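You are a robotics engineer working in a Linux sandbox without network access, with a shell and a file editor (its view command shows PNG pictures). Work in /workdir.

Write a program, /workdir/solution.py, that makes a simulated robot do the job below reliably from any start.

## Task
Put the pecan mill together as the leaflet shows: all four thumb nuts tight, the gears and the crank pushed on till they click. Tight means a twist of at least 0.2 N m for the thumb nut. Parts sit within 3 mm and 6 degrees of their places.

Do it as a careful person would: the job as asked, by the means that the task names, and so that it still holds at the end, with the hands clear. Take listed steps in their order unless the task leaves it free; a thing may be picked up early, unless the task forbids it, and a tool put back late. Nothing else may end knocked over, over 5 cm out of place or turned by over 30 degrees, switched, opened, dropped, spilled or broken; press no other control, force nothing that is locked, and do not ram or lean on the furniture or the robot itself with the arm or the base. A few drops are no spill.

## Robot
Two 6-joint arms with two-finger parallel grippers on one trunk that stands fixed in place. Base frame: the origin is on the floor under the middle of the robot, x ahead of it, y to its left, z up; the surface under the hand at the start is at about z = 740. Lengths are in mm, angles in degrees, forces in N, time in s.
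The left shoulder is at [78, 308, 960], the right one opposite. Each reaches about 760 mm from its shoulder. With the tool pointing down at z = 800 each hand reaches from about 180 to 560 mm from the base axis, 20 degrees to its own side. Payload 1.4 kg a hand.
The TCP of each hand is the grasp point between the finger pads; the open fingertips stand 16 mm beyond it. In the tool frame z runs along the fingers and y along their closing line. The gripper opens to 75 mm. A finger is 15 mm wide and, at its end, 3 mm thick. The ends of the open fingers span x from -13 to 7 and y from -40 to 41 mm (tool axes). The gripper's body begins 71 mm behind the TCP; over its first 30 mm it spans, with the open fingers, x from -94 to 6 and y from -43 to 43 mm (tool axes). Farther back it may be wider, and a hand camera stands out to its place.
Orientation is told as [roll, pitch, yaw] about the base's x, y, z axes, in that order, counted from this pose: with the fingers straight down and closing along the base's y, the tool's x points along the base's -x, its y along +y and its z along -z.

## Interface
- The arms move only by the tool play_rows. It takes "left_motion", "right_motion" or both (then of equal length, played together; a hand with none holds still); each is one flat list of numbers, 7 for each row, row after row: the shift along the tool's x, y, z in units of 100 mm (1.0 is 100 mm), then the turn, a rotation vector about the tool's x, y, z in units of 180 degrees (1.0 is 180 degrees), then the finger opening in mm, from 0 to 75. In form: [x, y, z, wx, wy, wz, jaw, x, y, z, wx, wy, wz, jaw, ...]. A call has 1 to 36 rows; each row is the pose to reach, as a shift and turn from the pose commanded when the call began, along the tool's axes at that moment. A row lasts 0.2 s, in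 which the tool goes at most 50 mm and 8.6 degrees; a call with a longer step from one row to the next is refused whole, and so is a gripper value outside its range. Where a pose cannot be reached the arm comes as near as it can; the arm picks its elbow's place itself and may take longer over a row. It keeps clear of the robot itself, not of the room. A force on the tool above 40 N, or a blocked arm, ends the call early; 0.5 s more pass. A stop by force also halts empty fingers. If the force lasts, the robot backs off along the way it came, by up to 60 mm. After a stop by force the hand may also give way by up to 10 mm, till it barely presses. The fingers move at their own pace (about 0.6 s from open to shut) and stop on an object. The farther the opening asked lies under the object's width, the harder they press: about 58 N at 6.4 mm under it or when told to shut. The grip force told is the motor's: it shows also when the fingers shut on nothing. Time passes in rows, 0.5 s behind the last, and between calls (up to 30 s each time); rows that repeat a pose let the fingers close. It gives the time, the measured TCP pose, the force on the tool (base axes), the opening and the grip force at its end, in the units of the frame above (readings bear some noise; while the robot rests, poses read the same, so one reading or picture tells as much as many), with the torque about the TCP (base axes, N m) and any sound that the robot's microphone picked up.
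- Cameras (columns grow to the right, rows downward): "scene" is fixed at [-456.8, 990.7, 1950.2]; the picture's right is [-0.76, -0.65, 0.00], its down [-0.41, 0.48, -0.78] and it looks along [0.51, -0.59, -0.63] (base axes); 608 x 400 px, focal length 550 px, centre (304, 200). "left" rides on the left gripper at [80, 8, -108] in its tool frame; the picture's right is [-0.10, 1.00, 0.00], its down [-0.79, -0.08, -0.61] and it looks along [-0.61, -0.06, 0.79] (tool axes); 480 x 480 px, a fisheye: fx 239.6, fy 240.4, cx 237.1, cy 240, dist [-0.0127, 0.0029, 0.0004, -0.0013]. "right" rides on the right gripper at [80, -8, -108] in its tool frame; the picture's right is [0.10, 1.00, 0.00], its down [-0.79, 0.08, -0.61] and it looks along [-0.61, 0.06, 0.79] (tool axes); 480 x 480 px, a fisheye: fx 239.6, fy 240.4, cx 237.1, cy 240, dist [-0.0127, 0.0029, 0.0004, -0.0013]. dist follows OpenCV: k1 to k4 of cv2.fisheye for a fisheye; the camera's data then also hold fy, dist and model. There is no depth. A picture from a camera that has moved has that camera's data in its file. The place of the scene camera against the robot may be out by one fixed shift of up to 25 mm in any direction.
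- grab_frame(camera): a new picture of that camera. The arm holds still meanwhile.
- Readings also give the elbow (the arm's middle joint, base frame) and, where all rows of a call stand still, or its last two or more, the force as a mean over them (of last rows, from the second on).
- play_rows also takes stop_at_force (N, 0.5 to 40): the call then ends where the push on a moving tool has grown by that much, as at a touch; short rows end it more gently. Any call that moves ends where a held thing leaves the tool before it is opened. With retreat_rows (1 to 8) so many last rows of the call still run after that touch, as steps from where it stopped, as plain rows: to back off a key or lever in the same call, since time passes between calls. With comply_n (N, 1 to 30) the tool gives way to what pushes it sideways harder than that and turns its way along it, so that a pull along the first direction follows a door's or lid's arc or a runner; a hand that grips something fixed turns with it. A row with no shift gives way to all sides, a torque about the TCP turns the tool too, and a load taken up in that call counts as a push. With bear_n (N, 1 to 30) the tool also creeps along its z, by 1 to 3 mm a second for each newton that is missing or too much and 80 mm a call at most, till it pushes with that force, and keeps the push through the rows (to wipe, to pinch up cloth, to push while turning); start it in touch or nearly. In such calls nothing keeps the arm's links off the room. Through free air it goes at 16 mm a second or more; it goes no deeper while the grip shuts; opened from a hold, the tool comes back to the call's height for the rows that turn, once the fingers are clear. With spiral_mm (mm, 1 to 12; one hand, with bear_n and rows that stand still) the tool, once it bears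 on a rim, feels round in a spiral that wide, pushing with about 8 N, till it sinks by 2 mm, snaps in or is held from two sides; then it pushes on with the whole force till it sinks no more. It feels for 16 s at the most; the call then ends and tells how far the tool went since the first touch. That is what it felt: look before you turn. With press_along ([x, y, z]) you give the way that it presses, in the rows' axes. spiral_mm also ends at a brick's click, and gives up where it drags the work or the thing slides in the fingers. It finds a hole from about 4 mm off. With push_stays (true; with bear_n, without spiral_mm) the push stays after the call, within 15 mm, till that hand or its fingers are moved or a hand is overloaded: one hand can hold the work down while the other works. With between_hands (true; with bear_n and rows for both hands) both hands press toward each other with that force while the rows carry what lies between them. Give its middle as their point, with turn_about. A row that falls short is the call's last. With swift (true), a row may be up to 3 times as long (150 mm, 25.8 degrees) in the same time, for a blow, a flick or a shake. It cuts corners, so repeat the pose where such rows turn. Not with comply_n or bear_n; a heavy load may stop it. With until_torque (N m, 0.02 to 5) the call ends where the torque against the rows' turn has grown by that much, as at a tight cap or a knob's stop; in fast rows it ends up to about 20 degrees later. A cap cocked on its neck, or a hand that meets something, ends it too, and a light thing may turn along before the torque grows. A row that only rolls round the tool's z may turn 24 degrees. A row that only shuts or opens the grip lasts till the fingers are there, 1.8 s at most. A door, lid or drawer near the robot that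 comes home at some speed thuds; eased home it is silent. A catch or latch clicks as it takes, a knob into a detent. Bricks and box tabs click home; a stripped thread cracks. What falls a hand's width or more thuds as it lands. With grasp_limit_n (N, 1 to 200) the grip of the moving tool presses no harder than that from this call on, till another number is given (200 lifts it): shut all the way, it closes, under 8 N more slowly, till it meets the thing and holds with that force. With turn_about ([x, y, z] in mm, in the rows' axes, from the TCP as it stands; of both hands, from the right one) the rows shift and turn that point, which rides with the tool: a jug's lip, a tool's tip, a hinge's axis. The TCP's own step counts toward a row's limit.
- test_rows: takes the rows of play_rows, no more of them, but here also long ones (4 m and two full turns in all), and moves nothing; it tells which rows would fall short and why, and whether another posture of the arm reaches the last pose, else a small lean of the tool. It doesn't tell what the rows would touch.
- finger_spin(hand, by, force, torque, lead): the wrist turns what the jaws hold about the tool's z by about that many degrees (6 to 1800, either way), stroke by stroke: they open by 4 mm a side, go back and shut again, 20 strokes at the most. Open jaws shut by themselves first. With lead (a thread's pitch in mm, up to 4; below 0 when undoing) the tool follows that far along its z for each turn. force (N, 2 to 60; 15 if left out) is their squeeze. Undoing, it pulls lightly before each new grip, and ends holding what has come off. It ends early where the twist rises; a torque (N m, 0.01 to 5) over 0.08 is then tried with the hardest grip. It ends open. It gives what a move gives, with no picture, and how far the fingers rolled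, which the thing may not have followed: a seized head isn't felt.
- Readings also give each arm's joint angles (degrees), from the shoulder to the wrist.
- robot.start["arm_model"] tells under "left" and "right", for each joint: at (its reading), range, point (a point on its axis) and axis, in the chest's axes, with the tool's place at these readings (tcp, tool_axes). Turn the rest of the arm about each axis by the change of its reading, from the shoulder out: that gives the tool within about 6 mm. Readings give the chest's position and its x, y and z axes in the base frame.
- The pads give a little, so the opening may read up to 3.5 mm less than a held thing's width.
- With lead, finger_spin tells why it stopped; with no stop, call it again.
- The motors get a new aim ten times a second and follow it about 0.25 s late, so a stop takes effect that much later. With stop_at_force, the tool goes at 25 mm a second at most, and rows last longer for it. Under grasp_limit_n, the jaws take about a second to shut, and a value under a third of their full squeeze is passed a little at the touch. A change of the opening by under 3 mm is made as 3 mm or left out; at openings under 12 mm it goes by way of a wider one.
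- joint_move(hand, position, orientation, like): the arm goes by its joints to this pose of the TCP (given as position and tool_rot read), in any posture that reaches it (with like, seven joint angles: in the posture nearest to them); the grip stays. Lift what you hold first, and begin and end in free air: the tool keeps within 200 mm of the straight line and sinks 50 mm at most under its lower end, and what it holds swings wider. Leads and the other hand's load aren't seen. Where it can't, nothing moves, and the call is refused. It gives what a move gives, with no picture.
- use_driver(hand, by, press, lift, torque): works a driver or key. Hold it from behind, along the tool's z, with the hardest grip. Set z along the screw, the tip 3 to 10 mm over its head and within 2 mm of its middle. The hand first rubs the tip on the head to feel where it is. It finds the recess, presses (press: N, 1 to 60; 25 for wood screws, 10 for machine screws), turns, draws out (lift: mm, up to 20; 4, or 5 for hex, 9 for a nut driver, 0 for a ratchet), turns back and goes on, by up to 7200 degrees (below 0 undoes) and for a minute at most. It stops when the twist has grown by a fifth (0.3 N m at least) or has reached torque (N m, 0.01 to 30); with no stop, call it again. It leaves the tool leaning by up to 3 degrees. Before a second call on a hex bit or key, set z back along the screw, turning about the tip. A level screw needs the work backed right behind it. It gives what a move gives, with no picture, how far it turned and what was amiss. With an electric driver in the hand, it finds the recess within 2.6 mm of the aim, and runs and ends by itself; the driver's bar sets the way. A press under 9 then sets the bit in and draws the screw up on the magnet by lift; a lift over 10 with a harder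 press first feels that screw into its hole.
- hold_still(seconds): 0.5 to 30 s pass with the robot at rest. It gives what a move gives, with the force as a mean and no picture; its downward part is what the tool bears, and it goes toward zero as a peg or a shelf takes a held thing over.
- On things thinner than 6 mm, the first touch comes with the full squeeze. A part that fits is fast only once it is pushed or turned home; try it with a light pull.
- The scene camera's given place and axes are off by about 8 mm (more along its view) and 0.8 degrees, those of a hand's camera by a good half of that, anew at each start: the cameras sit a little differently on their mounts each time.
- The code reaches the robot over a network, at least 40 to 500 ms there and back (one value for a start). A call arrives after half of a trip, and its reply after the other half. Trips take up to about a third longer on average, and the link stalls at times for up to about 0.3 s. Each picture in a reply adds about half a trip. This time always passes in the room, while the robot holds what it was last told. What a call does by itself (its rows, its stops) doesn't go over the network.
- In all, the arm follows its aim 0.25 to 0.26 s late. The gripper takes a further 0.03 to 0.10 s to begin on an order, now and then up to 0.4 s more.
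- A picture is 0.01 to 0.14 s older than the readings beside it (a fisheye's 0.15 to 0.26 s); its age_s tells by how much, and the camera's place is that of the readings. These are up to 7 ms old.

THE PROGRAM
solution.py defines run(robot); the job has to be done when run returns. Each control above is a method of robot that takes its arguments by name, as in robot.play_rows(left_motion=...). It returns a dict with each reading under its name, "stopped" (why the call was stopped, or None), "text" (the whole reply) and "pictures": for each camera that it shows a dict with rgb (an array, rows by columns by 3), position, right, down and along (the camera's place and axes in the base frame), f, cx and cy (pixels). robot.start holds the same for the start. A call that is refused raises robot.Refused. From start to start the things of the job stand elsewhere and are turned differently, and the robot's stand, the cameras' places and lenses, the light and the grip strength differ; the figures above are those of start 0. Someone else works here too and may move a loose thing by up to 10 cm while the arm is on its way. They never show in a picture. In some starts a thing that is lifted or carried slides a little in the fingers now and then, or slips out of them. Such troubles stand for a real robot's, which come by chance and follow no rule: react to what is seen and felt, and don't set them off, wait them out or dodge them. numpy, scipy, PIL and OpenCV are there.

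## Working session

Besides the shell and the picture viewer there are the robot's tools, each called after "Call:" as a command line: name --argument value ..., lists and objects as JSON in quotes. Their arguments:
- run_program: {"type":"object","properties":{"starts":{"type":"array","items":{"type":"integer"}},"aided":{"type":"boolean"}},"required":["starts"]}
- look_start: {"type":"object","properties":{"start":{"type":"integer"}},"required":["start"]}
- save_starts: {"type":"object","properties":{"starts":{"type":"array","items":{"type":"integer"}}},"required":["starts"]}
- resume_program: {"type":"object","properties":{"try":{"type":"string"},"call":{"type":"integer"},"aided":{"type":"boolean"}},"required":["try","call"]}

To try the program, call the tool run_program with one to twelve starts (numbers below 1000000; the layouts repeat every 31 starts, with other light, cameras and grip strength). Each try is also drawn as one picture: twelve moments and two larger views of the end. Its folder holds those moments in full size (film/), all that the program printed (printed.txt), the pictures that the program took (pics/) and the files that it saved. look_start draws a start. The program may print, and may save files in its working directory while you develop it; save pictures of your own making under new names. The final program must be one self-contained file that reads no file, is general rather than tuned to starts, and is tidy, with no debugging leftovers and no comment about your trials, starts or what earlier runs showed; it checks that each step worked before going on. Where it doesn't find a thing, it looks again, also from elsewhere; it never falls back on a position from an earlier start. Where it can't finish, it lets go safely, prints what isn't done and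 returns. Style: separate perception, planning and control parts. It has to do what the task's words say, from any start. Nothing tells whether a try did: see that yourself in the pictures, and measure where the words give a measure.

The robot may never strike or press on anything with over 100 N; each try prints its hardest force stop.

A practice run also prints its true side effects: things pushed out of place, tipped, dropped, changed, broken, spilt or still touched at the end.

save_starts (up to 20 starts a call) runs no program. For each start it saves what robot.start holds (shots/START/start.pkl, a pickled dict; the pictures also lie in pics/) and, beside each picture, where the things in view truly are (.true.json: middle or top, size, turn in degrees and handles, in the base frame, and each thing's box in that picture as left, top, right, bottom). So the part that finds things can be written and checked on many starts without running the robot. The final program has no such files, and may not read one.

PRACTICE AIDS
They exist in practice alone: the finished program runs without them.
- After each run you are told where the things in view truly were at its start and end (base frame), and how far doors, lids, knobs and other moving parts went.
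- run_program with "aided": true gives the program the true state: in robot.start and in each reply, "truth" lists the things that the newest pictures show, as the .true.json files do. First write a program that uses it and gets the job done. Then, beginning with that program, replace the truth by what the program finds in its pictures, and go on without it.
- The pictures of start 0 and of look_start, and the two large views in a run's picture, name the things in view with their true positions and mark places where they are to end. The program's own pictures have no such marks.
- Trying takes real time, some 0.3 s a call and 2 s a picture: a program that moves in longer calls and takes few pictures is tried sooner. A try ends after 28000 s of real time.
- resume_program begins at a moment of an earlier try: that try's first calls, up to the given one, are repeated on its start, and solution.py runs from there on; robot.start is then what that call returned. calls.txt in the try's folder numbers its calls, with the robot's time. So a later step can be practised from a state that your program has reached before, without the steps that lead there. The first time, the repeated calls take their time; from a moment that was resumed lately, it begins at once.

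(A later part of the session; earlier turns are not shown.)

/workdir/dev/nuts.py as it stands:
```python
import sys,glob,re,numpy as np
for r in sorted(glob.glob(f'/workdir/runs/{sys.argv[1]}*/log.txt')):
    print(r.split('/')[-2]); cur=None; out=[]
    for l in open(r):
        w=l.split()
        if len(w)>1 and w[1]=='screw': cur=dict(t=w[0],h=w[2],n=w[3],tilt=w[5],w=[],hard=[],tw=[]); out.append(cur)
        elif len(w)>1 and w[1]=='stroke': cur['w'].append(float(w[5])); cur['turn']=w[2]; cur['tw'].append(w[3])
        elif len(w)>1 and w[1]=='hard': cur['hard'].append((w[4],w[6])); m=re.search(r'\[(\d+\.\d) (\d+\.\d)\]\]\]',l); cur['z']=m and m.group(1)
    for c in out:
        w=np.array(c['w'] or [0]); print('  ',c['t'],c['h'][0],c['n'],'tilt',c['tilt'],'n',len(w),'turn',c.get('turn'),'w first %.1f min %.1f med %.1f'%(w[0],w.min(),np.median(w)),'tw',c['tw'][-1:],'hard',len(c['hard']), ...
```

Call:
run_program --starts '[191,192,193,194,195,196,197,198,199,200,201,202]' --aided true

```text
start 191: the program ran to its end; ended at 2833 s after 1087 calls; force stops 0; side effects: none; picture: runs/047_start191/film.png
truly, at the start (base frame, mm): mill frame middle [513.0, 154.0, 824.0], turned 161.0 degrees; catch box middle [298.0, 260.0, 762.0], turned 23.0 degrees; white bearing middle [280.0, 415.0, 758.0], turned -90.0 degrees; blue bearing middle [328.0, 517.0, 757.0], turned -94.0 degrees; white bearing middle [679.0, 389.0, 752.0], turned 103.0 degrees; blue bearing middle [380.0, 542.0, 757.0], turned 87.0 degrees; black roller middle [521.0, 365.0, 769.0], turned -90.0 degrees; silver roller middle [512.0, 297.0, 769.0], turned -90.0 degrees; hopper middle [522.0, -98.0, 770.0], turned -104.0 degrees; finger guard middle [269.0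, -357.0, 762.0], turned -84.0 degrees; hopper lid middle [546.0, -326.0, 758.0], turned -32.0 degrees; black gear middle [259.0, -31.0, 750.0], turned 105.0 degrees; brass gear middle [330.0, -37.0, 750.0], turned -146.0 degrees; crank middle [349.0, -166.0, 751.0], turned 12.0 degrees; thumb nut middle [348.0, -251.0, 748.0], turned 115.0 degrees; thumb nut middle [356.0, -390.0, 748.0], turned -65.0 degrees
truly, at the end (base frame, mm): mill frame middle [383.0, 168.0, 824.0], turned -177.0 degrees; catch box middle [383.0, 186.0, 770.0], turned -177.0 degrees; blue bearing middle [382.0, 207.0, 872.0], turned -178.0 degrees; hopper middle [384.0, 164.0, 920.0], turned 3.0 degrees; finger guard middle [385.0, 164.0, 917.0], turned 93.0 degrees; hopper lid middle [385.0, 165.0, 961.0], turned 3.0 degrees; black gear middle [400.0, 228.0, 854.0], turned 3.0 degrees; brass gear middle [361.0, 226.0, 854.0], turned 3.0 degrees; crank middle [358.0, 260.0, 826.0], turned -177.0 degrees; thumb nut middle [455.0, 211.0, 903.0], turned 84.0 degrees; thumb nut middle [307.0, 203.0, 903.0], turned -75.0 degrees; thumb nut middle [312.0, 115.0, 903.0], turned -159.0 degrees; thumb nut middle [459.0, 123.0, 903.0], turned 149.0 degrees; tasting dish middle [310.0, -535.0, 749.0], turned -90.0 degrees; bearing rack middle [353.0, 415.0, 747.0], turned -90.0 degrees; tasting dish middle [310.0, -630.0, 749.0], turned -90.0 degrees
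The mill is put together.

start 192: the program ran to its end; ended at 3720 s after 1523 calls; force stops 0; side effects: none; picture: runs/047_start192/film.png
truly, at the start (base frame, mm): mill frame middle [667.0, 28.0, 824.0], turned 178.0 degrees; catch box middle [517.0, 179.0, 762.0], turned -118.0 degrees; white bearing middle [720.0, 346.0, 752.0], turned -11.0 degrees; blue bearing middle [489.0, 260.0, 757.0], turned 178.0 degrees; white bearing middle [405.0, 72.0, 752.0], turned -52.0 degrees; blue bearing middle [539.0, 435.0, 757.0], turned 144.0 degrees; black roller middle [746.0, 253.0, 769.0], turned -82.0 degrees; silver roller middle [746.0, 184.0, 769.0], turned -82.0 degrees; hopper middle [673.0, -228.0, 770.0], turned -79.0 degrees; finger guard middle [532.0, -464.0, 762.0], turned 73.0 degrees; hopper lid middle [634.0, -415.0, 758.0], turned 157.0 degrees; black gear middle [432.0, -89.0, 750.0], turned -88.0 degrees; brass gear middle [519.0, -135.0, 750.0], turned -169.0 degrees; crank middle [424.0, -226.0, 751.0], turned -53.0 degrees; thumb nut middle [563.0, -205.0, 748.0], turned 87.0 degrees; thumb nut middle [492.0, -330.0, 748.0], turned -113.0 degrees
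truly, at the end (base frame, mm): mill frame middle [483.0, -45.0, 824.0], turned -65.0 degrees; catch box middle [466.0, -54.0, 770.0], turned -65.0 degrees; blue bearing middle [447.0, -61.0, 872.0], turned 114.0 degrees; hopper middle [489.0, -44.0, 920.0], turned -65.0 degrees; finger guard middle [489.0, -44.0, 917.0], turned 115.0 degrees; hopper lid middle [489.0, -44.0, 961.0], turned -154.0 degrees; black gear middle [421.0, -52.0, 854.0], turned -65.0 degrees; brass gear middle [437.0, -87.0, 854.0], turned -66.0 degrees; crank middle [406.0, -102.0, 826.0], turned -66.0 degrees; thumb nut middle [559.0, -92.0, 903.0], turned 37.0 degrees; thumb nut middle [496.0, 43.0, 903.0], turned 163.0 degrees; thumb nut middle [479.0, -128.0, 903.0], turned -107.0 degrees; thumb nut middle [417.0, 6.0, 903.0], turned 95.0 degrees; tasting dish middle [460.0, -635.0, 749.0], turned -90.0 degrees; bearing rack middle [505.0, 315.0, 747.0], turned -90.0 degrees; tasting dish middle [460.0, -730.0, 749.0], turned -90.0 degrees
The mill is put together.

start 193: the program ran to its end; ended at 3144 s after 1272 calls; force stops 0; side effects: none; picture: runs/047_start193/film.png
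truly, at the start (base frame, mm): mill frame middle [440.0, 85.0, 824.0], turned -179.0 degrees; catch box middle [496.0, 269.0, 762.0], turned -96.0 degrees; white bearing middle [332.0, 424.0, 752.0], turned -93.0 degrees; blue bearing middle [412.0, 519.0, 757.0], turned 144.0 degrees; white bearing middle [310.0, 104.0, 752.0], turned 85.0 degrees; blue bearing middle [378.0, 246.0, 757.0], turned -26.0 degrees; black roller middle [714.0, 317.0, 769.0], turned -120.0 degrees; silver roller middle [672.0, 263.0, 769.0], turned -120.0 degrees; hopper middle [585.0, -86.0, 770.0], turned 163.0 degrees; finger guard middle [365.0, -312.0, 762.0], turned 53.0 degrees; hopper lid middle [526.0, -362.0, 758.0], turned -97.0 degrees; black gear middle [465.0, -219.0, 750.0], turned 65.0 degrees; brass gear middle [406.0, -108.0, 750.0], turned 50.0 degrees; crank middle [345.0, -211.0, 751.0], turned -2.0 degrees; thumb nut middle [661.0, 155.0, 748.0], turned -141.0 degrees; thumb nut middle [635.0, -339.0, 748.0], turned -139.0 degrees
truly, at the end (base frame, mm): mill frame middle [438.0, 184.0, 824.0], turned -179.0 degrees; catch box middle [437.0, 202.0, 770.0], turned -179.0 degrees; blue bearing middle [436.0, 224.0, 872.0], turned -179.0 degrees; hopper middle [437.0, 180.0, 920.0], turned -179.0 degrees; finger guard middle [438.0, 179.0, 917.0], turned -179.0 degrees; hopper lid middle [436.0, 181.0, 961.0], turned 0.0 degrees; black gear middle [456.0, 244.0, 854.0], turned -179.0 degrees; brass gear middle [416.0, 244.0, 854.0], turned -179.0 degrees; crank middle [418.0, 278.0, 826.0], turned -179.0 degrees; thumb nut middle [364.0, 134.0, 903.0], turned -127.0 degrees; thumb nut middle [363.0, 222.0, 903.0], turned -99.0 degrees; thumb nut middle [512.0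, 136.0, 903.0], turned -10.0 degrees; thumb nut middle [511.0, 224.0, 903.0], turned 138.0 degrees; tasting dish middle [410.0, -535.0, 749.0], turned -90.0 degrees; tasting dish middle [410.0, -630.0, 749.0], turned -90.0 degrees; bearing rack middle [454.0, 410.0, 747.0], turned -89.0 degrees
The mill is put together.

start 194: the program ran to its end; ended at 3765 s after 1623 calls; force stops 0; side effects: none; picture: runs/047_start194/film.png
truly, at the start (base frame, mm): mill frame middle [640.0, 110.0, 824.0], turned -81.0 degrees; catch box middle [413.0, 304.0, 762.0], turned 86.0 degrees; white bearing middle [629.0, 448.0, 752.0], turned -75.0 degrees; blue bearing middle [545.0, 326.0, 757.0], turned -178.0 degrees; white bearing middle [480.0, 415.0, 758.0], turned -90.0 degrees; blue bearing middle [489.0, 515.0, 757.0], turned 75.0 degrees; black roller middle [694.0, 358.0, 769.0], turned -84.0 degrees; silver roller middle [692.0, 289.0, 769.0], turned -84.0 degrees; hopper middle [634.0, -132.0, 770.0], turned -87.0 degrees; finger guard middle [418.0, -316.0, 762.0], turned 59.0 degrees; hopper lid middle [672.0, -342.0, 758.0], turned 20.0 degrees; black gear middle [437.0, 217.0, 750.0], turned -69.0 degrees; brass gear middle [488.0, 127.0, 750.0], turned 18.0 degrees; crank middle [392.0, 24.0, 751.0], turned 6.0 degrees; thumb nut middle [361.0, 216.0, 748.0], turned -10.0 degrees; thumb nut middle [429.0, -240.0, 748.0], turned 108.0 degrees
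truly, at the end (base frame, mm): mill frame middle [465.0, 239.0, 824.0], turned 14.0 degrees; catch box middle [470.0, 221.0, 770.0], turned 13.0 degrees; blue bearing middle [474.0, 201.0, 872.0], turned -166.0 degrees; white bearing middle [452.0, 287.0, 842.0], turned 14.0 degrees; blue bearing middle [452.0, 287.0, 872.0], turned 14.0 degrees; black roller middle [446.0, 231.0, 854.0], turned 14.0 degrees; silver roller middle [487.0, 232.0, 854.0], turned 14.0 degrees; hopper middle [463.0, 243.0, 920.0], turned 14.0 degrees; hopper lid middle [464.0, 243.0, 961.0], turned 14.0 degrees; black gear middle [460.0, 176.0, 854.0], turned -166.0 degrees; brass gear middle [498.0, 185.0, 854.0], turned -166.0 degrees; crank middle [507.0, 152.0, 826.0], turned 14.0 degrees; thumb nut middle [381.0, 268.0, 903.0], turned 31.0 degrees; thumb nut middle [546.0, 219.0, 903.0], turned -138.0 degrees; thumb nut middle [402.0, 183.0, 903.0], turned -57.0 degrees; thumb nut middle [525.0, 304.0, 903.0], turned -34.0 degrees
The mill is put together.

start 195: the program ran to its end; ended at 3778 s after 1495 calls; force stops 0; side effects: none; picture: runs/047_start195/film.png
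truly, at the start (base frame, mm): mill frame middle [534.0, 10.0, 824.0], turned -1.0 degrees; catch box middle [417.0, 168.0, 762.0], turned 94.0 degrees; white bearing middle [530.0, 144.0, 752.0], turned 87.0 degrees; blue bearing middle [551.0, 428.0, 757.0], turned -46.0 degrees; white bearing middle [394.0, 66.0, 752.0], turned -95.0 degrees; blue bearing middle [465.0, 453.0, 757.0], turned 28.0 degrees; black roller middle [684.0, 270.0, 769.0], turned -83.0 degrees; silver roller middle [684.0, 201.0, 769.0], turned -83.0 degrees; hopper middle [594.0, -173.0, 770.0], turned -90.0 degrees; finger guard middle [446.0, -385.0, 762.0], turned -40.0 degrees; hopper lid middle [447.0, -152.0, 758.0], turned -122.0 degrees; black gear middle [456.0, -270.0, 750.0], turned -40.0 degrees; brass gear middle [317.0, 17.0, 750.0], turned 171.0 degrees; crank middle [564.0, -458.0, 751.0], turned 25.0 degrees; thumb nut middle [686.0, 124.0, 748.0], turned -95.0 degrees; thumb nut middle [388.0, -31.0, 748.0], turned 143.0 degrees
truly, at the end (base frame, mm): mill frame middle [429.0, 123.0, 824.0], turned -19.0 degrees; white bearing middle [446.0, 170.0, 842.0], turned -19.0 degrees; blue bearing middle [446.0, 170.0, 872.0], turned -19.0 degrees; hopper middle [432.0, 128.0, 920.0], turned -19.0 degrees; hopper lid middle [432.0, 129.0, 961.0], turned -108.0 degrees; black gear middle [390.0, 73.0, 854.0], turned -19.0 degrees; brass gear middle [429.0, 60.0, 854.0], turned 161.0 degrees; crank middle [419.0, 27.0, 826.0], turned -19.0 degrees; thumb nut middle [347.0, 109.0, 903.0], turned -109.0 degrees; thumb nut middle [375.0, 193.0, 903.0], turned 106.0 degrees; thumb nut middle [515.0, 146.0, 903.0], turned 104.0 degrees; thumb nut middle [487.0, 62.0, 903.0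], turned -80.0 degrees; tasting dish middle [410.0, -635.0, 749.0], turned -90.0 degrees; bearing rack middle [455.0, 315.0, 747.0], turned -90.0 degrees; tasting dish middle [410.0, -730.0, 749.0], turned -90.0 degrees; tasting dish middle [510.0, -639.0, 749.0], turned -90.0 degrees
The mill is put together.

start 196: the program ran to its end; ended at 2973 s after 1061 calls; force stops 0; side effects: none; picture: runs/047_start196/film.png
truly, at the start (base frame, mm): mill frame middle [515.0, 170.0, 824.0], turned 11.0 degrees; catch box middle [403.0, 360.0, 762.0], turned 80.0 degrees; white bearing middle [552.0, 438.0, 752.0], turned -6.0 degrees; blue bearing middle [335.0, 221.0, 757.0], turned 47.0 degrees; white bearing middle [275.0, 442.0, 752.0], turned -92.0 degrees; blue bearing middle [542.0, 584.0, 757.0], turned 95.0 degrees; black roller middle [677.0, 420.0, 769.0], turned -104.0 degrees; silver roller middle [652.0, 356.0, 769.0], turned -104.0 degrees; hopper middle [560.0, -74.0, 770.0], turned 98.0 degrees; finger guard middle [304.0, -325.0, 762.0], turned 62.0 degrees; hopper lid middle [529.0, -281.0, 758.0], turned -45.0 degrees; black gear middle [333.0, -87.0, 750.0], turned 30.0 degrees; brass gear middle [282.0, -158.0, 750.0], turned -146.0 degrees; crank middle [445.0, 13.0, 751.0], turned -174.0 degrees; thumb nut middle [354.0, 78.0, 748.0], turned 87.0 degrees; thumb nut middle [405.0, -169.0, 748.0], turned 164.0 degrees
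truly, at the end (base frame, mm): mill frame middle [434.0, 181.0, 824.0], turned 44.0 degrees; catch box middle [446.0, 168.0, 770.0], turned 44.0 degrees; white bearing middle [399.0, 217.0, 842.0], turned -137.0 degrees; blue bearing middle [399.0, 217.0, 872.0], turned 44.0 degrees; black roller middle [421.0, 166.0, 854.0], turned 43.0 degrees; silver roller middle [456.0, 187.0, 854.0], turned 44.0 degrees; hopper middle [431.0, 184.0, 920.0], turned 44.0 degrees; finger guard middle [431.0, 185.0, 917.0], turned 44.0 degrees; hopper lid middle [431.0, 185.0, 961.0], turned 44.0 degrees; black gear middle [460.0, 124.0, 854.0], turned 44.0 degrees; brass gear middle [490.0, 152.0, 854.0], turned 45.0 degrees; crank middle [514.0, 128.0, 826.0], turned 44.0 degrees; thumb nut middle [514.0, 204.0, 903.0], turned -62.0 degrees; thumb nut middle [454.0, 268.0, 903.0], turned 88.0 degrees; thumb nut middle [346.0, 166.0, 903.0], turned 49.0 degrees; thumb nut middle [407.0, 102.0, 903.0], turned 25.0 degrees
The mill is put together.

start 197: the program ran to its end; ended at 3056 s after 1245 calls; force stops 0; side effects: none; picture: runs/047_start197/film.png
truly, at the start (base frame, mm): mill frame middle [526.0, -18.0, 824.0], turned -75.0 degrees; catch box middle [307.0, 139.0, 762.0], turned -13.0 degrees; white bearing middle [403.0, -24.0, 752.0], turned 85.0 degrees; blue bearing middle [320.0, -53.0, 757.0], turned 100.0 degrees; white bearing middle [394.0, 78.0, 752.0], turned -93.0 degrees; blue bearing middle [401.0, 354.0, 757.0], turned -29.0 degrees; black roller middle [605.0, 248.0, 769.0], turned -94.0 degrees; silver roller middle [591.0, 181.0, 769.0], turned -94.0 degrees; hopper middle [596.0, -261.0, 770.0], turned -88.0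 degrees; finger guard middle [325.0, -311.0, 762.0], turned -79.0 degrees; hopper lid middle [433.0, -278.0, 758.0], turned -153.0 degrees; black gear middle [444.0, -186.0, 750.0], turned -96.0 degrees; brass gear middle [389.0, -576.0, 750.0], turned -52.0 degrees; crank middle [295.0, -227.0, 751.0], turned -35.0 degrees; thumb nut middle [333.0, -151.0, 748.0], turned -120.0 degrees; thumb nut middle [515.0, -525.0, 748.0], turned 38.0 degrees
truly, at the end (base frame, mm): mill frame middle [465.0, 35.0, 824.0], turned -58.0 degrees; catch box middle [449.0, 26.0, 770.0], turned -58.0 degrees; blue bearing middle [432.0, 14.0, 872.0], turned -58.0 degrees; silver roller middle [466.0, 11.0, 854.0], turned -57.0 degrees; hopper middle [469.0, 38.0, 920.0], turned -58.0 degrees; finger guard middle [469.0, 39.0, 917.0], turned 32.0 degrees; hopper lid middle [469.0, 39.0, 961.0], turned -148.0 degrees; black gear middle [404.0, 19.0, 854.0], turned 123.0 degrees; brass gear middle [425.0, -15.0, 854.0], turned 122.0 degrees; crank middle [396.0, -33.0, 826.0], turned -57.0 degrees; thumb nut middle [468.0, 123.0, 903.0], turned -137.0 degrees; thumb nut middle [545.0, -3.0, 903.0], turned 68.0 degrees; thumb nut middle [471.0, -49.0, 903.0], turned 147.0 degrees; thumb nut middle [393.0, 77.0, 903.0], turned 132.0 degrees; end cap middle [360.0, 573.0, 757.0], turned -90.0 degrees; wing nut middle [360.0, 620.0, 758.0], turned 0.0 degrees
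The mill is put together.

start 198: the program ran to its end; ended at 3061 s after 1187 calls; force stops 0; side effects: none; picture: runs/047_start198/film.png
truly, at the start (base frame, mm): mill frame middle [521.0, 165.0, 824.0], turned -161.0 degrees; catch box middle [399.0, 365.0, 762.0], turned -85.0 degrees; white bearing middle [416.0, 578.0, 752.0], turned -86.0 degrees; blue bearing middle [471.0, 286.0, 757.0], turned 1.0 degrees; white bearing middle [679.0, 502.0, 752.0], turned -26.0 degrees; blue bearing middle [295.0, 383.0, 757.0], turned -81.0 degrees; black roller middle [615.0, 395.0, 769.0], turned -65.0 degrees; silver roller middle [636.0, 329.0, 769.0], turned -65.0 degrees; hopper middle [515.0, -88.0, 770.0], turned -84.0 degrees; finger guard middle [528.0, -245.0, 762.0], turned 3.0 degrees; hopper lid middle [395.0, -303.0, 758.0], turned -137.0 degrees; black gear middle [349.0, 10.0, 750.0], turned -165.0 degrees; brass gear middle [293.0, 280.0, 750.0], turned -154.0 degrees; crank middle [328.0, -148.0, 763.0], turned -85.0 degrees; thumb nut middle [411.0, -19.0, 748.0], turned 85.0 degrees; thumb nut middle [646.0, 18.0, 748.0], turned 30.0 degrees
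truly, at the end (base frame, mm): mill frame middle [410.0, 160.0, 824.0], turned -164.0 degrees; catch box middle [404.0, 177.0, 770.0], turned -164.0 degrees; white bearing middle [423.0, 112.0, 842.0], turned -164.0 degrees; blue bearing middle [399.0, 197.0, 872.0], turned 16.0 degrees; blue bearing middle [423.0, 112.0, 872.0], turned -164.0 degrees; hopper middle [413.0, 155.0, 920.0], turned 16.0 degrees; hopper lid middle [413.0, 155.0, 961.0], turned 15.0 degrees; black gear middle [412.0, 223.0, 854.0], turned -164.0 degrees; brass gear middle [374.0, 212.0, 854.0], turned -164.0 degrees; crank middle [362.0, 244.0, 826.0], turned -164.0 degrees; thumb nut middle [353.0, 93.0, 903.0], turned 23.0 degrees; thumb nut middle [329.0, 177.0, 903.0], turned 49.0 degrees; thumb nut middle [495.0, 133.0, 903.0], turned -89.0 degrees; thumb nut middle [471.0, 218.0, 903.0], turned 177.0 degrees; tasting dish middle [360.0, -485.0, 749.0], turned -90.0 degrees; tasting dish middle [360.0, -580.0, 749.0], turned -90.0 degrees
The mill is put together.

start 199: the program ran to its end; ended at 6002 s after 2280 calls; force stops 0; side effects: mill crank is still touched; picture: runs/047_start199/film.png
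truly, at the start (base frame, mm): mill frame middle [503.0, 101.0, 824.0], turned -92.0 degrees; catch box middle [409.0, 279.0, 762.0], turned 84.0 degrees; white bearing middle [451.0, 537.0, 752.0], turned -77.0 degrees; blue bearing middle [668.0, 392.0, 757.0], turned -146.0 degrees; white bearing middle [437.0, 402.0, 758.0], turned -88.0 degrees; blue bearing middle [602.0, 499.0, 757.0], turned 91.0 degrees; black roller middle [719.0, 288.0, 769.0], turned -73.0 degrees; silver roller middle [730.0, 220.0, 769.0], turned -73.0 degrees; hopper middle [593.0, -171.0, 770.0], turned -84.0 degrees; finger guard middle [335.0, -264.0, 762.0], turned -39.0 degrees; hopper lid middle [432.0, -384.0, 758.0], turned -138.0 degrees; black gear middle [372.0, 100.0, 750.0], turned -151.0 degrees; brass gear middle [409.0, -241.0, 750.0], turned 90.0 degrees; crank middle [374.0, -65.0, 751.0], turned -34.0 degrees; thumb nut middle [379.0, 184.0, 748.0], turned -14.0 degrees; thumb nut middle [628.0, 83.0, 748.0], turned 8.0 degrees
truly, at the end (base frame, mm): mill frame middle [502.0, 92.0, 824.0], turned -107.0 degrees; catch box middle [484.0, 96.0, 770.0], turned -107.0 degrees; white bearing middle [464.0, 102.0, 842.0], turned 74.0 degrees; blue bearing middle [464.0, 102.0, 872.0], turned -107.0 degrees; black roller middle [505.0, 111.0, 854.0], turned -107.0 degrees; silver roller middle [485.0, 75.0, 854.0], turned -106.0 degrees; hopper middle [506.0, 89.0, 920.0], turned -107.0 degrees; finger guard middle [335.0, -264.0, 762.0], turned -39.0 degrees; hopper lid middle [432.0, -384.0, 758.0], turned -138.0 degrees; black gear middle [450.0, 128.0, 854.0], turned -107.0 degrees; brass gear middle [438.0, 89.0, 854.0], turned -106.0 degrees; crank middle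 [377.0, 85.0, 841.0], turned -111.0 degrees; thumb nut middle [527.0, 7.0, 903.0], turned 111.0 degrees; thumb nut middle [486.0, 174.0, 903.0], turned -15.0 degrees; thumb nut middle [570.0, 148.0, 903.0], turned -8.0 degrees; tasting dish middle [410.0, -535.0, 749.0], turned -90.0 degrees
The thumb nut has been felt to go in; no picture shows it there, and none elsewhere.
FAILED tightening the thumb nut the thumb nut is not to be found
DEVSTOP

start 200: the program ran to its end; ended at 2646 s after 1022 calls; force stops 0; side effects: none; picture: runs/047_start200/film.png
truly, at the start (base frame, mm): mill frame middle [389.0, -102.0, 824.0], turned 0.0 degrees; catch box middle [314.0, 87.0, 762.0], turned 137.0 degrees; white bearing middle [275.0, 386.0, 752.0], turned 41.0 degrees; blue bearing middle [543.0, 308.0, 757.0], turned -108.0 degrees; white bearing middle [571.0, -7.0, 752.0], turned -96.0 degrees; blue bearing middle [450.0, 133.0, 757.0], turned -105.0 degrees; black roller middle [575.0, 202.0, 769.0], turned -85.0 degrees; silver roller middle [572.0, 134.0, 769.0], turned -85.0 degrees; hopper middle [523.0, -287.0, 770.0], turned -80.0 degrees; finger guard middle [395.0, -318.0, 762.0], turned 74.0 degrees; hopper lid middle [454.0, -546.0, 758.0], turned 24.0 degrees; black gear middle [251.0, -162.0, 750.0], turned 6.0 degrees; brass gear middle [261.0, -291.0, 750.0], turned 62.0 degrees; crank middle [386.0, -412.0, 751.0], turned -19.0 degrees; thumb nut middle [545.0, -101.0, 748.0], turned 103.0 degrees; thumb nut middle [331.0, -264.0, 748.0], turned -176.0 degrees
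truly, at the end (base frame, mm): mill frame middle [350.0, -11.0, 824.0], turned -1.0 degrees; catch box middle [350.0, -29.0, 770.0], turned -1.0 degrees; blue bearing middle [350.0, 39.0, 872.0], turned 179.0 degrees; white bearing middle [350.0, 39.0, 842.0], turned 179.0 degrees; black roller middle [330.0, -14.0, 854.0], turned -179.0 degrees; silver roller middle [370.0, -22.0, 854.0], turned 1.0 degrees; hopper middle [350.0, -7.0, 920.0], turned 0.0 degrees; hopper lid middle [350.0, -7.0, 961.0], turned 90.0 degrees; crank middle [371.0, -105.0, 826.0], turned 0.0 degrees; thumb nut middle [277.0, 39.0, 903.0], turned 78.0 degrees; thumb nut middle [276.0, -49.0, 903.0], turned 93.0 degrees; thumb nut middle [424.0, -51.0, 903.0], turned 25.0 degrees; thumb nut middle [425.0, 37.0, 903.0], turned -92.0 degrees; end cap middle [310.0, 573.0, 757.0], turned -90.0 degrees; wing nut middle [310.0, 620.0, 758.0], turned 0.0 degrees; tasting dish middle [310.0, -685.0, 749.0], turned -90.0 degrees
The mill is put together.

start 201: the program ran to its end; ended at 3464 s after 1260 calls; force stops 0; side effects: none; picture: runs/047_start201/film.png
truly, at the start (base frame, mm): mill frame middle [571.0, 47.0, 824.0], turned -88.0 degrees; catch box middle [379.0, 138.0, 762.0], turned 150.0 degrees; white bearing middle [661.0, 400.0, 752.0], turned 119.0 degrees; blue bearing middle [349.0, 358.0, 757.0], turned -123.0 degrees; white bearing middle [422.0, 430.0, 752.0], turned 11.0 degrees; blue bearing middle [466.0, 170.0, 757.0], turned -88.0 degrees; black roller middle [639.0, 283.0, 769.0], turned -97.0 degrees; silver roller middle [622.0, 217.0, 769.0], turned -97.0 degrees; hopper middle [567.0, -250.0, 770.0], turned -100.0 degrees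; finger guard middle [359.0, -3.0, 762.0], turned 53.0 degrees; hopper lid middle [535.0, -476.0, 758.0], turned 73.0 degrees; black gear middle [446.0, -46.0, 750.0], turned -42.0 degrees; brass gear middle [329.0, -111.0, 750.0], turned 28.0 degrees; crank middle [432.0, -310.0, 751.0], turned -97.0 degrees; thumb nut middle [684.0, 10.0, 748.0], turned 3.0 degrees; thumb nut middle [722.0, -41.0, 748.0], turned 72.0 degrees
truly, at the end (base frame, mm): mill frame middle [415.0, 171.0, 824.0], turned 2.0 degrees; catch box middle [416.0, 153.0, 770.0], turned 2.0 degrees; hopper middle [414.0, 176.0, 920.0], turned 2.0 degrees; finger guard middle [415.0, 177.0, 917.0], turned 93.0 degrees; hopper lid middle [415.0, 177.0, 961.0], turned 93.0 degrees; black gear middle [397.0, 110.0, 854.0], turned -179.0 degrees; brass gear middle [438.0, 112.0, 854.0], turned 3.0 degrees; crank middle [440.0, 78.0, 826.0], turned 2.0 degrees; thumb nut middle [343.0, 129.0, 903.0], turned -40.0 degrees; thumb nut middle [339.0, 217.0, 903.0], turned -44.0 degrees; end cap middle [410.0, 623.0, 757.0], turned -90.0 degrees; wing nut middle [410.0, 670.0, 758.0], turned 0.0 degrees; bearing rack middle [455.0, 315.0, 747.0], turned -90.0 degrees; parts board middle [410.0, 725.0, 748.0], turned -90.0 degrees; tasting dish middle [410.0, -730.0, 749.0], turned -90.0 degrees; tasting dish middle [510.0, -639.0, 749.0], turned -90.0 degrees
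The mill is put together.

start 202: the program ran to its end; ended at 5141 s after 1953 calls; force stops 0; side effects: none; picture: runs/047_start202/film.png
truly, at the start (base frame, mm): mill frame middle [526.0, 61.0, 824.0], turned 100.0 degrees; catch box middle [348.0, 85.0, 762.0], turned 144.0 degrees; white bearing middle [483.0, 258.0, 752.0], turned -107.0 degrees; blue bearing middle [586.0, 445.0, 757.0], turned -5.0 degrees; white bearing middle [377.0, 212.0, 752.0], turned -94.0 degrees; blue bearing middle [589.0, 412.0, 757.0], turned -176.0 degrees; black roller middle [675.0, 311.0, 769.0], turned -69.0 degrees; silver roller middle [691.0, 244.0, 769.0], turned -69.0 degrees; hopper middle [532.0, -191.0, 770.0], turned -100.0 degrees; finger guard middle [423.0, -349.0, 762.0], turned 125.0 degrees; hopper lid middle [544.0, -462.0, 758.0], turned 24.0 degrees; black gear middle [410.0, -117.0, 750.0], turned -175.0 degrees; brass gear middle [336.0, -58.0, 750.0], turned 95.0 degrees; crank middle [310.0, -176.0, 751.0], turned 29.0 degrees; thumb nut middle [406.0, -59.0, 748.0], turned 175.0 degrees; thumb nut middle [540.0, -363.0, 748.0], turned 104.0 degrees
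truly, at the end (base frame, mm): mill frame middle [394.0, 50.0, 824.0], turned 165.0 degrees; catch box middle [398.0, 67.0, 770.0], turned 165.0 degrees; blue bearing middle [404.0, 88.0, 872.0], turned 165.0 degrees; hopper middle [394.0, 45.0, 920.0], turned -15.0 degrees; hopper lid middle [394.0, 46.0, 961.0], turned 75.0 degrees; black gear middle [428.0, 103.0, 854.0], turned -14.0 degrees; brass gear middle [389.0, 113.0, 854.0], turned 166.0 degrees; crank middle [395.0, 146.0, 826.0], turned 166.0 degrees; thumb nut middle [333.0, 106.0, 903.0], turned 48.0 degrees; thumb nut middle [453.0, -17.0, 903.0], turned -153.0 degrees; thumb nut middle [476.0, 69.0, 903.0], turned -31.0 degrees; thumb nut middle [310.0, 21.0, 903.0], turned -101.0 degrees; tasting dish middle [360.0, -585.0, 749.0], turned -90.0 degrees; bearing rack middle [405.0, 365.0, 747.0], turned -90.0 degrees; end cap middle [360.0, 673.0, 757.0], turned -90.0 degrees; tasting dish middle [360.0, -680.0, 749.0], turned -90.0 degrees
The mill is put together.
```

```bash
cd /workdir; grep "TROUBLE\|FAILED\|UNSEEN\|SLID\|CRASH" runs/047*/log.txt | sed 's/runs.047_start//; s/.log.txt//' | cut -c1-230; python3 dev/nuts.py 047
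```

```text
191:  195 TROUBLE the left arm stopped: stopped in row 8 (left hand): the held thing left the tool; the commanded pose is now the measured one @stand_mill>move_aside>set_aside>lay_down>go>travel>follow>play
191:  828 TROUBLE the hopper is not where it was @put_in>fetch>take>venture>close_in
191: 2523 TROUBLE the right arm stopped: stopped in row 5 (right hand): the held thing left the tool; the commanded pose is now the measured one @put_in>fetch>take>glide>follow>play
192:  588 TROUBLE the catch box does not slide home @slide_box_home
192:  714 TROUBLE no good grip on the white bearing is to be had @put_in>fetch
192:  727 TROUBLE there is no place for the mill within reach @recover>stand_mill
192:  866 TROUBLE the white bearing is not where it was @put_in>fetch>take>venture>close_in
192:  959 TROUBLE the fingers have missed the white bearing @put_in>fetch>take>seize
192:  981 TROUBLE the fingers have missed the white bearing @put_in>fetch>take>seize
192: 1194 TROUBLE no hand reaches the silver roller's place @put_in>fetch>make_way
192: 1304 TROUBLE the fingers have missed the silver roller @put_in>fetch>take>seize
192: 1313 TROUBLE the silver roller lies a little elsewhere @put_in>fetch>make_way>rake_in>venture>close_in
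192: 1329 TROUBLE the silver roller lies a little elsewhere @put_in>fetch>make_way>rake_in>venture>close_in
192: 1345 TROUBLE the silver roller lies a little elsewhere @put_in>fetch>make_way>rake_in>venture>close_in
192: 1356 TROUBLE the silver roller lies a little elsewhere @put_in>fetch>take>venture>close_in
192: 1816 TROUBLE the thumb nut sits askew in the right hand @put_in>insert>take_aim>check_hold
192: 2246 TROUBLE the thumb nut lies a little elsewhere @put_in>fetch>take>venture>close_in
192: 2252 TROUBLE the thumb nut lies a little elsewhere @put_in>fetch>take>venture>close_in
192: 3202 TROUBLE the black gear is not where it was @put_in>fetch>take>venture>close_in
193:  283 TROUBLE there is no room for the thumb nut @stand_mill>move_aside>set_aside
193:  283 TROUBLE there is no room for the thumb nut @stand_mill>set_aside
193:  283 TROUBLE there is no room for the thumb nut @stand_mill>set_aside
193: 2974 TROUBLE the finger guard is not where it was @put_in>fetch>take>venture>close_in
194:  228 TROUBLE the brass gear is not where it was @stand_mill>move_aside>take>venture>close_in
194:  687 TROUBLE the catch box does not slide home @slide_box_home
194: 1434   held 0.44 SLID [-7.6 0.1 -4.6 -0.5 -1.6 0.1] w 2.6
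194: 1434 TROUBLE the hopper sits askew in the left hand @put_in>insert>take_aim>check_hold
194: 1532   held 0.61 SLID [-4.3 0.0 -4.1 -0.3 1.1 0.1] w 2.6
194: 1532 TROUBLE the hopper has slid in the fingers @put_in>insert>take_aim
194: 2514 TROUBLE the left arm stopped: stopped in row 12 (left hand): the held thing left the tool; the commanded pose is now the measured one @put_in>insert>go>travel>follow>play
194: 3105 TROUBLE the fingers have missed the black gear @put_in>fetch>take>seize
194: 3170 TROUBLE the black gear lies a little elsewhere @put_in>fetch>take>venture>close_in
194: 3312 TROUBLE the right arm stopped: stopped in row 9 (right hand): the held thing left the tool; the commanded pose is now the measured one @put_in>insert>go>travel>follow>play
195:  331 TROUBLE the fingers have missed the thumb nut @stand_mill>move_aside>take>seize
195: 2591   held 0.47 SLID [6.1 -0.8 3.8 2.3 0.9 -0.9] w 23.9
195: 2591 TROUBLE the thumb nut sits askew in the right hand @put_in>insert>take_aim>check_hold
195: 2681   held 0.65 SLID [-2.1 0.3 -2.0 -1.2 -5.3 0.7] w 23.9
195: 2681 TROUBLE the thumb nut sits askew in the right hand @put_in>insert>take_aim>check_hold
196: 2077 TROUBLE the left arm stopped: left hand out of reach, approached as far as the arm can: row 26 (row 26: the arm would meet the robot's body; short by 5.0 mm and 1.0 degrees) @put_in>fetch>take>venture>close_in>go>travel>
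197:  224 TROUBLE the left arm stopped: stopped in row 8 (left hand): the held thing left the tool; the commanded pose is now the measured one @stand_mill>move_aside>set_aside>lay_down>go>travel>follow>play
197: 1103 TROUBLE the hopper sits askew in the right hand @put_in>insert>take_aim>check_hold
197: 1164 TROUBLE the hopper is not where it was @put_in>fetch>take>venture>close_in
198:  320 TROUBLE the catch box is not where it was @put_in>fetch>take>venture>close_in
198:  791   held 0.63 SLID [-2.7 -0.6 -2.5 -2.4 -1.0 -2.5] w 65.5
198: 1781   held 0.72 SLID [3.6 0.1 0.2 0.5 1.5 0.4] w 24.8
198: 1781 TROUBLE the thumb nut sits askew in the left hand @put_in>insert>take_aim>check_hold
198: 2225 TROUBLE the thumb nut lies a little elsewhere @put_in>fetch>take>venture>close_in
198: 2247   held 0.64 SLID [-0.5 0.1 -3.2 -0.0 2.5 -0.2] w 24.8
199:  831 TROUBLE no good grip on the black roller is to be had @put_in>fetch
199: 1148 TROUBLE the silver roller is not where it was @put_in>fetch>take>venture>close_in
199: 1185 TROUBLE the fingers have missed the silver roller @put_in>fetch>take>seize
199: 1198 TROUBLE the silver roller lies a little elsewhere @put_in>fetch>take>venture>close_in
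199: 1206 TROUBLE the silver roller is not where it was @put_in>fetch>take>venture>close_in
199: 1261   held 0.41 SLID [-0.8 0.2 -3.2 0.1 -13.6 0.2] w 35.3
199: 1528   held 0.07 SLID [13.2 -0.6 -2.4 -0.9 -28.4 2.8] w 9.1
199: 1528 TROUBLE the blue bearing sits askew in the left hand @put_in>fetch>take>check_hold
199: 1867   held 0.57 SLID [3.7 0.3 3.0 -0.2 0.8 -0.5] w 24.0
199: 1867 TROUBLE the thumb nut sits askew in the left hand @put_in>insert>take_aim>check_hold
199: 2876   held 0.71 SLID [-4.4 -0.7 -2.0 -0.4 -3.7 1.6] w 24.0
199: 3173 UNSEEN thumb nut
199: 3475 TROUBLE the thumb nut is not where it was @screw_down
199: 3648 TROUBLE the thumb nut is not where it was @screw_down>put_in>fetch>take>venture>close_in
199: 3851 TROUBLE the thumb nut is not where it was @screw_down>put_in>fetch>make_way
199: 4237 TROUBLE the thumb nut is not to be found @screw_down>put_in>fetch
199: 4430 TROUBLE the thumb nut is not to be found @screw_down>put_in>fetch
199: 4647 TROUBLE the thumb nut is not to be found @screw_down>put_in>fetch
199: 4792 TROUBLE the thumb nut is not to be found @screw_down>put_in>fetch
199: 4968 TROUBLE the thumb nut is not to be found @screw_down>put_in>fetch
199: 5141 TROUBLE the thumb nut is not to be found @screw_down>put_in>fetch
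199: 5284 TROUBLE the thumb nut is not to be found @screw_down>put_in>fetch
199: 5507 TROUBLE the thumb nut is not to be found @screw_down>put_in>fetch
199: 5707 TROUBLE the thumb nut is not to be found @screw_down>put_in>fetch
199: 5707 FAILED tightening the thumb nut the thumb nut is not to be found
199: 5762 TROUBLE the left arm is held back @put_in>insert>go>travel
201: 2587   held 0.73 SLID [-2.3 -0.1 -2.2 -0.1 -0.2 0.5] w 24.1
201: 3343 TROUBLE the right arm stopped: stopped in row 8 (right hand): the held thing left the tool; the commanded pose is now the measured one @put_in>fetch>take>glide>follow>play
202:  971   held 0.58 SLID [3.2 0.1 1.7 -0.9 -10.3 0.4] w 65.4
202:  971 TROUBLE the silver roller has slid in the fingers @put_in>insert>take_aim
202: 1706 TROUBLE the thumb nut does not come tight @screw_down
202: 1752 TROUBLE the thumb nut does not come tight @screw_down
202: 2089 TROUBLE the mill does not come to its place @recover>stand_mill
202: 2169 TROUBLE the thumb nut does not come tight @screw_down
202: 2221 TROUBLE the thumb nut does not come tight @screw_down
202: 3046 TROUBLE the mill does not come to its place @recover>stand_mill
202: 3104 TROUBLE the thumb nut does not come tight @screw_down
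202: 3150 TROUBLE the thumb nut does not come tight @screw_down
202: 3508 TROUBLE the mill does not come to its place @recover>stand_mill
047_start191
   965 l 9 tilt 10 n 38 turn 6.2 w first 25.7 min 22.9 med 25.5 tw ['None'] hard 3 0.4 0.14 0.51 24.2 740.0
   1290 l 12 tilt 30 n 27 turn 6.2 w first 25.5 min 24.7 med 25.5 tw ['0.15'] hard 3 0.25 -0.03 0.58 24.2 740.0
   1564 l 12 tilt 0 n 27 turn 6.2 w first 24.7 min 24.7 med 25.5 tw ['0.17'] hard 3 0.05 0.37 0.51 24.2 895.0
   2049 l 12 tilt 30 n 27 turn 6.2 w first 25.7 min 24.7 med 25.5 tw ['0.2'] hard 4 0.23 0.28 0.53 24.2 895.0
047_start192
   2011 l 12 tilt 30 n 27 turn 6.2 w first 25.2 min 24.8 med 25.8 tw ['0.19'] hard 2 0.34 0.39 24.1 895.0
   2298 r 7 tilt 40 n 51 turn 6.2 w first 25.8 min 22.8 med 25.8 tw ['None'] hard 2 0.33 0.4 24.1 895.0
   2634 l 12 tilt 30 n 27 turn 6.2 w first 25.5 min 24.5 med 25.5 tw ['0.16'] hard 3 0.38 -0.04 0.46 23.8 895.0
   2928 r 9 tilt 0 n 38 turn 6.2 w first 25.8 min 23.5 med 25.2 tw ['None'] hard 4 0.29 0.38 0.58 24.1 895.0
047_start193
   1191 l 4 tilt 20 n 96 turn 6.0 w first 25.5 min 24.4 med 25.5 tw ['0.15'] hard 3 0.06 0.3 0.48 25.5 740.0
   1614 l 12 tilt 30 n 27 turn 6.2 w first 25.2 min 24.4 med 25.5 tw ['0.31'] hard 4 0.19 0.4 0.67 24.1 895.0
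   1953 l 9 tilt 10 n 38 turn 6.2 w first 25.5 min 21.8 med 25.5 tw ['None'] hard 1 0.42 24.8 895.0
   2288 l 12 tilt 30 n 29 turn 6.6 w first 25.9 min 24.4 med 25.2 tw ['0.19'] hard 2 0.42 0.66 24.1 895.0
047_start194
   1628 l 12 tilt 30 n 27 turn 6.2 w first 26.0 min 24.7 med 25.5 tw ['0.18'] hard 1 0.48 25.5 895.0
   1906 l 9 tilt 10 n 37 turn 6.2 w first 25.7 min 24.7 med 25.7 tw ['0.26'] hard 1 0.42 24.2 895.0
   2216 l 12 tilt 30 n 27 turn 6.2 w first 25.0 min 24.7 med 25.5 tw ['0.3'] hard 3 0.17 0.33 0.57 24.2 895.0
   2675 l 4 tilt 20 n 96 turn 6.0 w first 26.0 min 24.7 med 25.5 tw ['0.14'] hard 2 0.36 0.51 25.2 895.0
047_start195
   1318 l 12 tilt 30 n 30 turn 6.9 w first 25.1 min 24.9 med 25.8 tw ['0.17'] hard 2 0.32 0.57 24.3 895.0
   1637 l 4 tilt 20 n 128 turn 8.0 w first 26.0 min 24.7 med 25.1 tw ['0.02'] hard 2 0.35 0.46 24.5 895.0
   2215 l 12 tilt 30 n 27 turn 6.2 w first 25.5 min 24.7 med 25.8 tw ['0.17'] hard 2 0.22 0.46 25.3 895.0
   2800 l 4 tilt 20 n 129 turn 8.0 w first 24.7 min 23.0 med 24.7 tw ['0.05'] hard 2 0.29 0.44 25.3 895.0
047_start196
   1122 l 12 tilt 10 n 29 turn 6.4 w first 25.2 min 22.0 med 25.5 tw ['None'] hard 3 0.03 0.38 0.55 24.1 895.0
   1476 l 12 tilt 0 n 28 turn 6.2 w first 25.9 min 23.4 med 25.5 tw ['None'] hard 2 0.41 0.7 24.1 895.0
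   1791 l 11 tilt 10 n 33 turn 6.9 w first 25.5 min 24.5 med 25.5 tw ['0.14'] hard 1 0.43 24.1 895.0
   2169 l 9 tilt 10 n 36 turn 6.0 w first 25.2 min 24.8 med 25.9 tw ['0.15'] hard 3 0.1 0.3 0.47 25.9 895.0
047_start197
   1333 l 12 tilt 30 n 30 turn 6.9 w first 25.7 min 24.6 med 25.7 tw ['0.13'] hard 1 0.52 24.3 895.0
   1687 r 6 tilt 40 n 57 turn 5.9 w first 25.9 min 24.6 med 25.4 tw ['0.14'] hard 1 0.44 25.9 895.0
   2038 l 12 tilt 30 n 27 turn 6.2 w first 25.7 min 24.6 med 25.7 tw ['0.18'] hard 1 0.43 24.0 895.0
   2322 r 8 tilt 10 n 43 turn 6.3 w first 24.6 min 24.3 med 25.1 tw ['0.15'] hard 2 0.24 0.46 24.0 895.0
047_start198
   1072 l 4 tilt 20 n 104 turn 6.5 w first 25.9 min 24.5 med 24.8 tw ['0.17'] hard 2 0.34 0.45 25.2 895.0
   1510 l 12 tilt 30 n 27 turn 6.2 w first 25.9 min 24.5 med 25.5 tw ['0.23'] hard 2 0.36 0.39 25.5 895.0
   1957 l 9 tilt 10 n 38 turn 6.3 w first 25.9 min 24.8 med 25.5 tw ['0.15'] hard 2 0.3 0.49 24.1 895.0
   2306 l 12 tilt 30 n 29 turn 6.4 w first 26.2 min 22.0 med 25.5 tw ['None'] hard 2 0.23 0.46 24.1 895.0
047_start199
   2056 l 8 tilt 40 n 42 turn 6.1 w first 25.9 min 24.7 med 25.9 tw ['0.24'] hard 1 0.59 25.9 895.0
   2353 r 12 tilt 40 n 27 turn 6.2 w first 24.7 min 24.7 med 25.9 tw ['0.25'] hard 2 0.31 0.52 25.9 895.0
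   2628 l 12 tilt 0 n 27 turn 6.2 w first 25.9 min 24.7 med 25.9 tw ['0.21'] hard 2 0.39 0.47 25.9 895.0
   3173 r 12 tilt 30 n 35 turn 8.0 w first 24.0 min 24.0 med 24.0 tw ['-0.01'] hard 1 0.09 5.3 895.0
047_start200
   1079 l 12 tilt 30 n 31 turn 7.1 w first 25.2 min 24.6 med 25.8 tw ['0.14'] hard 2 0.3 0.44 24.1 895.0
   1403 l 9 tilt 10 n 38 turn 6.3 w first 25.8 min 23.8 med 25.8 tw ['-0.02'] hard 4 0.18 0.39 0.64 24.1 895.0
   1721 r 12 tilt 30 n 28 turn 6.4 w first 25.2 min 24.1 med 25.8 tw ['0.18'] hard 2 0.36 0.5 24.1 895.0
   1992 r 9 tilt 10 n 37 turn 6.2 w first 24.6 min 24.6 med 25.5 tw ['0.17'] hard 2 0.3 0.4 23.8 895.0
047_start201
   1423 l 12 tilt 30 n 31 turn 7.1 w first 26.1 min 24.6 med 25.5 tw ['0.13'] hard 2 0.35 0.63 24.4 895.0
   1766 l 12 tilt 0 n 27 turn 6.2 w first 25.8 min 24.6 med 25.8 tw ['0.19'] hard 2 0.32 0.43 24.1 895.0
   2191 l 12 tilt 30 n 27 turn 6.2 w first 26.1 min 24.6 med 25.8 tw ['0.14'] hard 4 0.2 0.32 0.58 24.4 895.0
   2652 l 9 tilt 10 n 39 turn 6.3 w first 24.9 min 23.2 med 25.8 tw ['None'] hard 1 0.49 25.8 895.0
047_start202
   1332 l 4 tilt 20 n 96 turn 6.0 w first 25.1 min 24.5 med 25.5 tw ['0.12'] hard 4 0.33 0.31 0.25 23.9 895.0
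   1709 l 4 tilt 20 n 1 turn 5.6 w first 24.7 min 24.7 med 24.7 tw ['0.16'] hard 4 0.35 0.23 0.29 23.9 895.0
   2122 l 4 tilt 20 n 1 turn 5.6 w first 24.5 min 24.5 med 24.5 tw ['0.21'] hard 4 0.23 0.19 0.18 23.9 895.0
   2172 l 4 tilt 20 n 2 turn 5.6 w first 24.5 min 24.5 med 24.5 tw ['0.21'] hard 4 0.23 0.14 0.18 23.9 895.0
   3054 l 4 tilt 20 n 1 turn 5.6 w first 24.5 min 24.5 med 24.5 tw ['0.16'] hard 4 0.21 0.2 0.21 23.9 740.0
   3108 l 4 tilt 20 n 1 turn 5.6 w first 24.3 min 24.3 med 24.3 tw ['0.14'] hard 4 0.23 0.17 0.09 24.1 740.0
   3540 l 4 tilt 20 n 4 turn 5.8 w first 24.3 min 24.3 med 24.5 tw ['0.13'] hard 4 0.04 0.16 0.53 25.6 740.0
   3675 l 12 tilt 30 n 27 turn 6.2 w first 26.0 min 24.5 med 25.6 tw ['0.19'] hard 2 0.24 0.57 25.5 895.0
   3984 l 9 tilt 10 n 37 turn 6.0 w first 24.9 min 22.0 med 25.1 tw ['None'] hard 2 0.37 0.58 23.9 895.0
   4325 l 12 tilt 30 n 27 turn 6.2 w first 24.7 min 24.7 med 25.6 tw ['0.3'] hard 3 0.35 0.07 0.58 24.1 895.0
```

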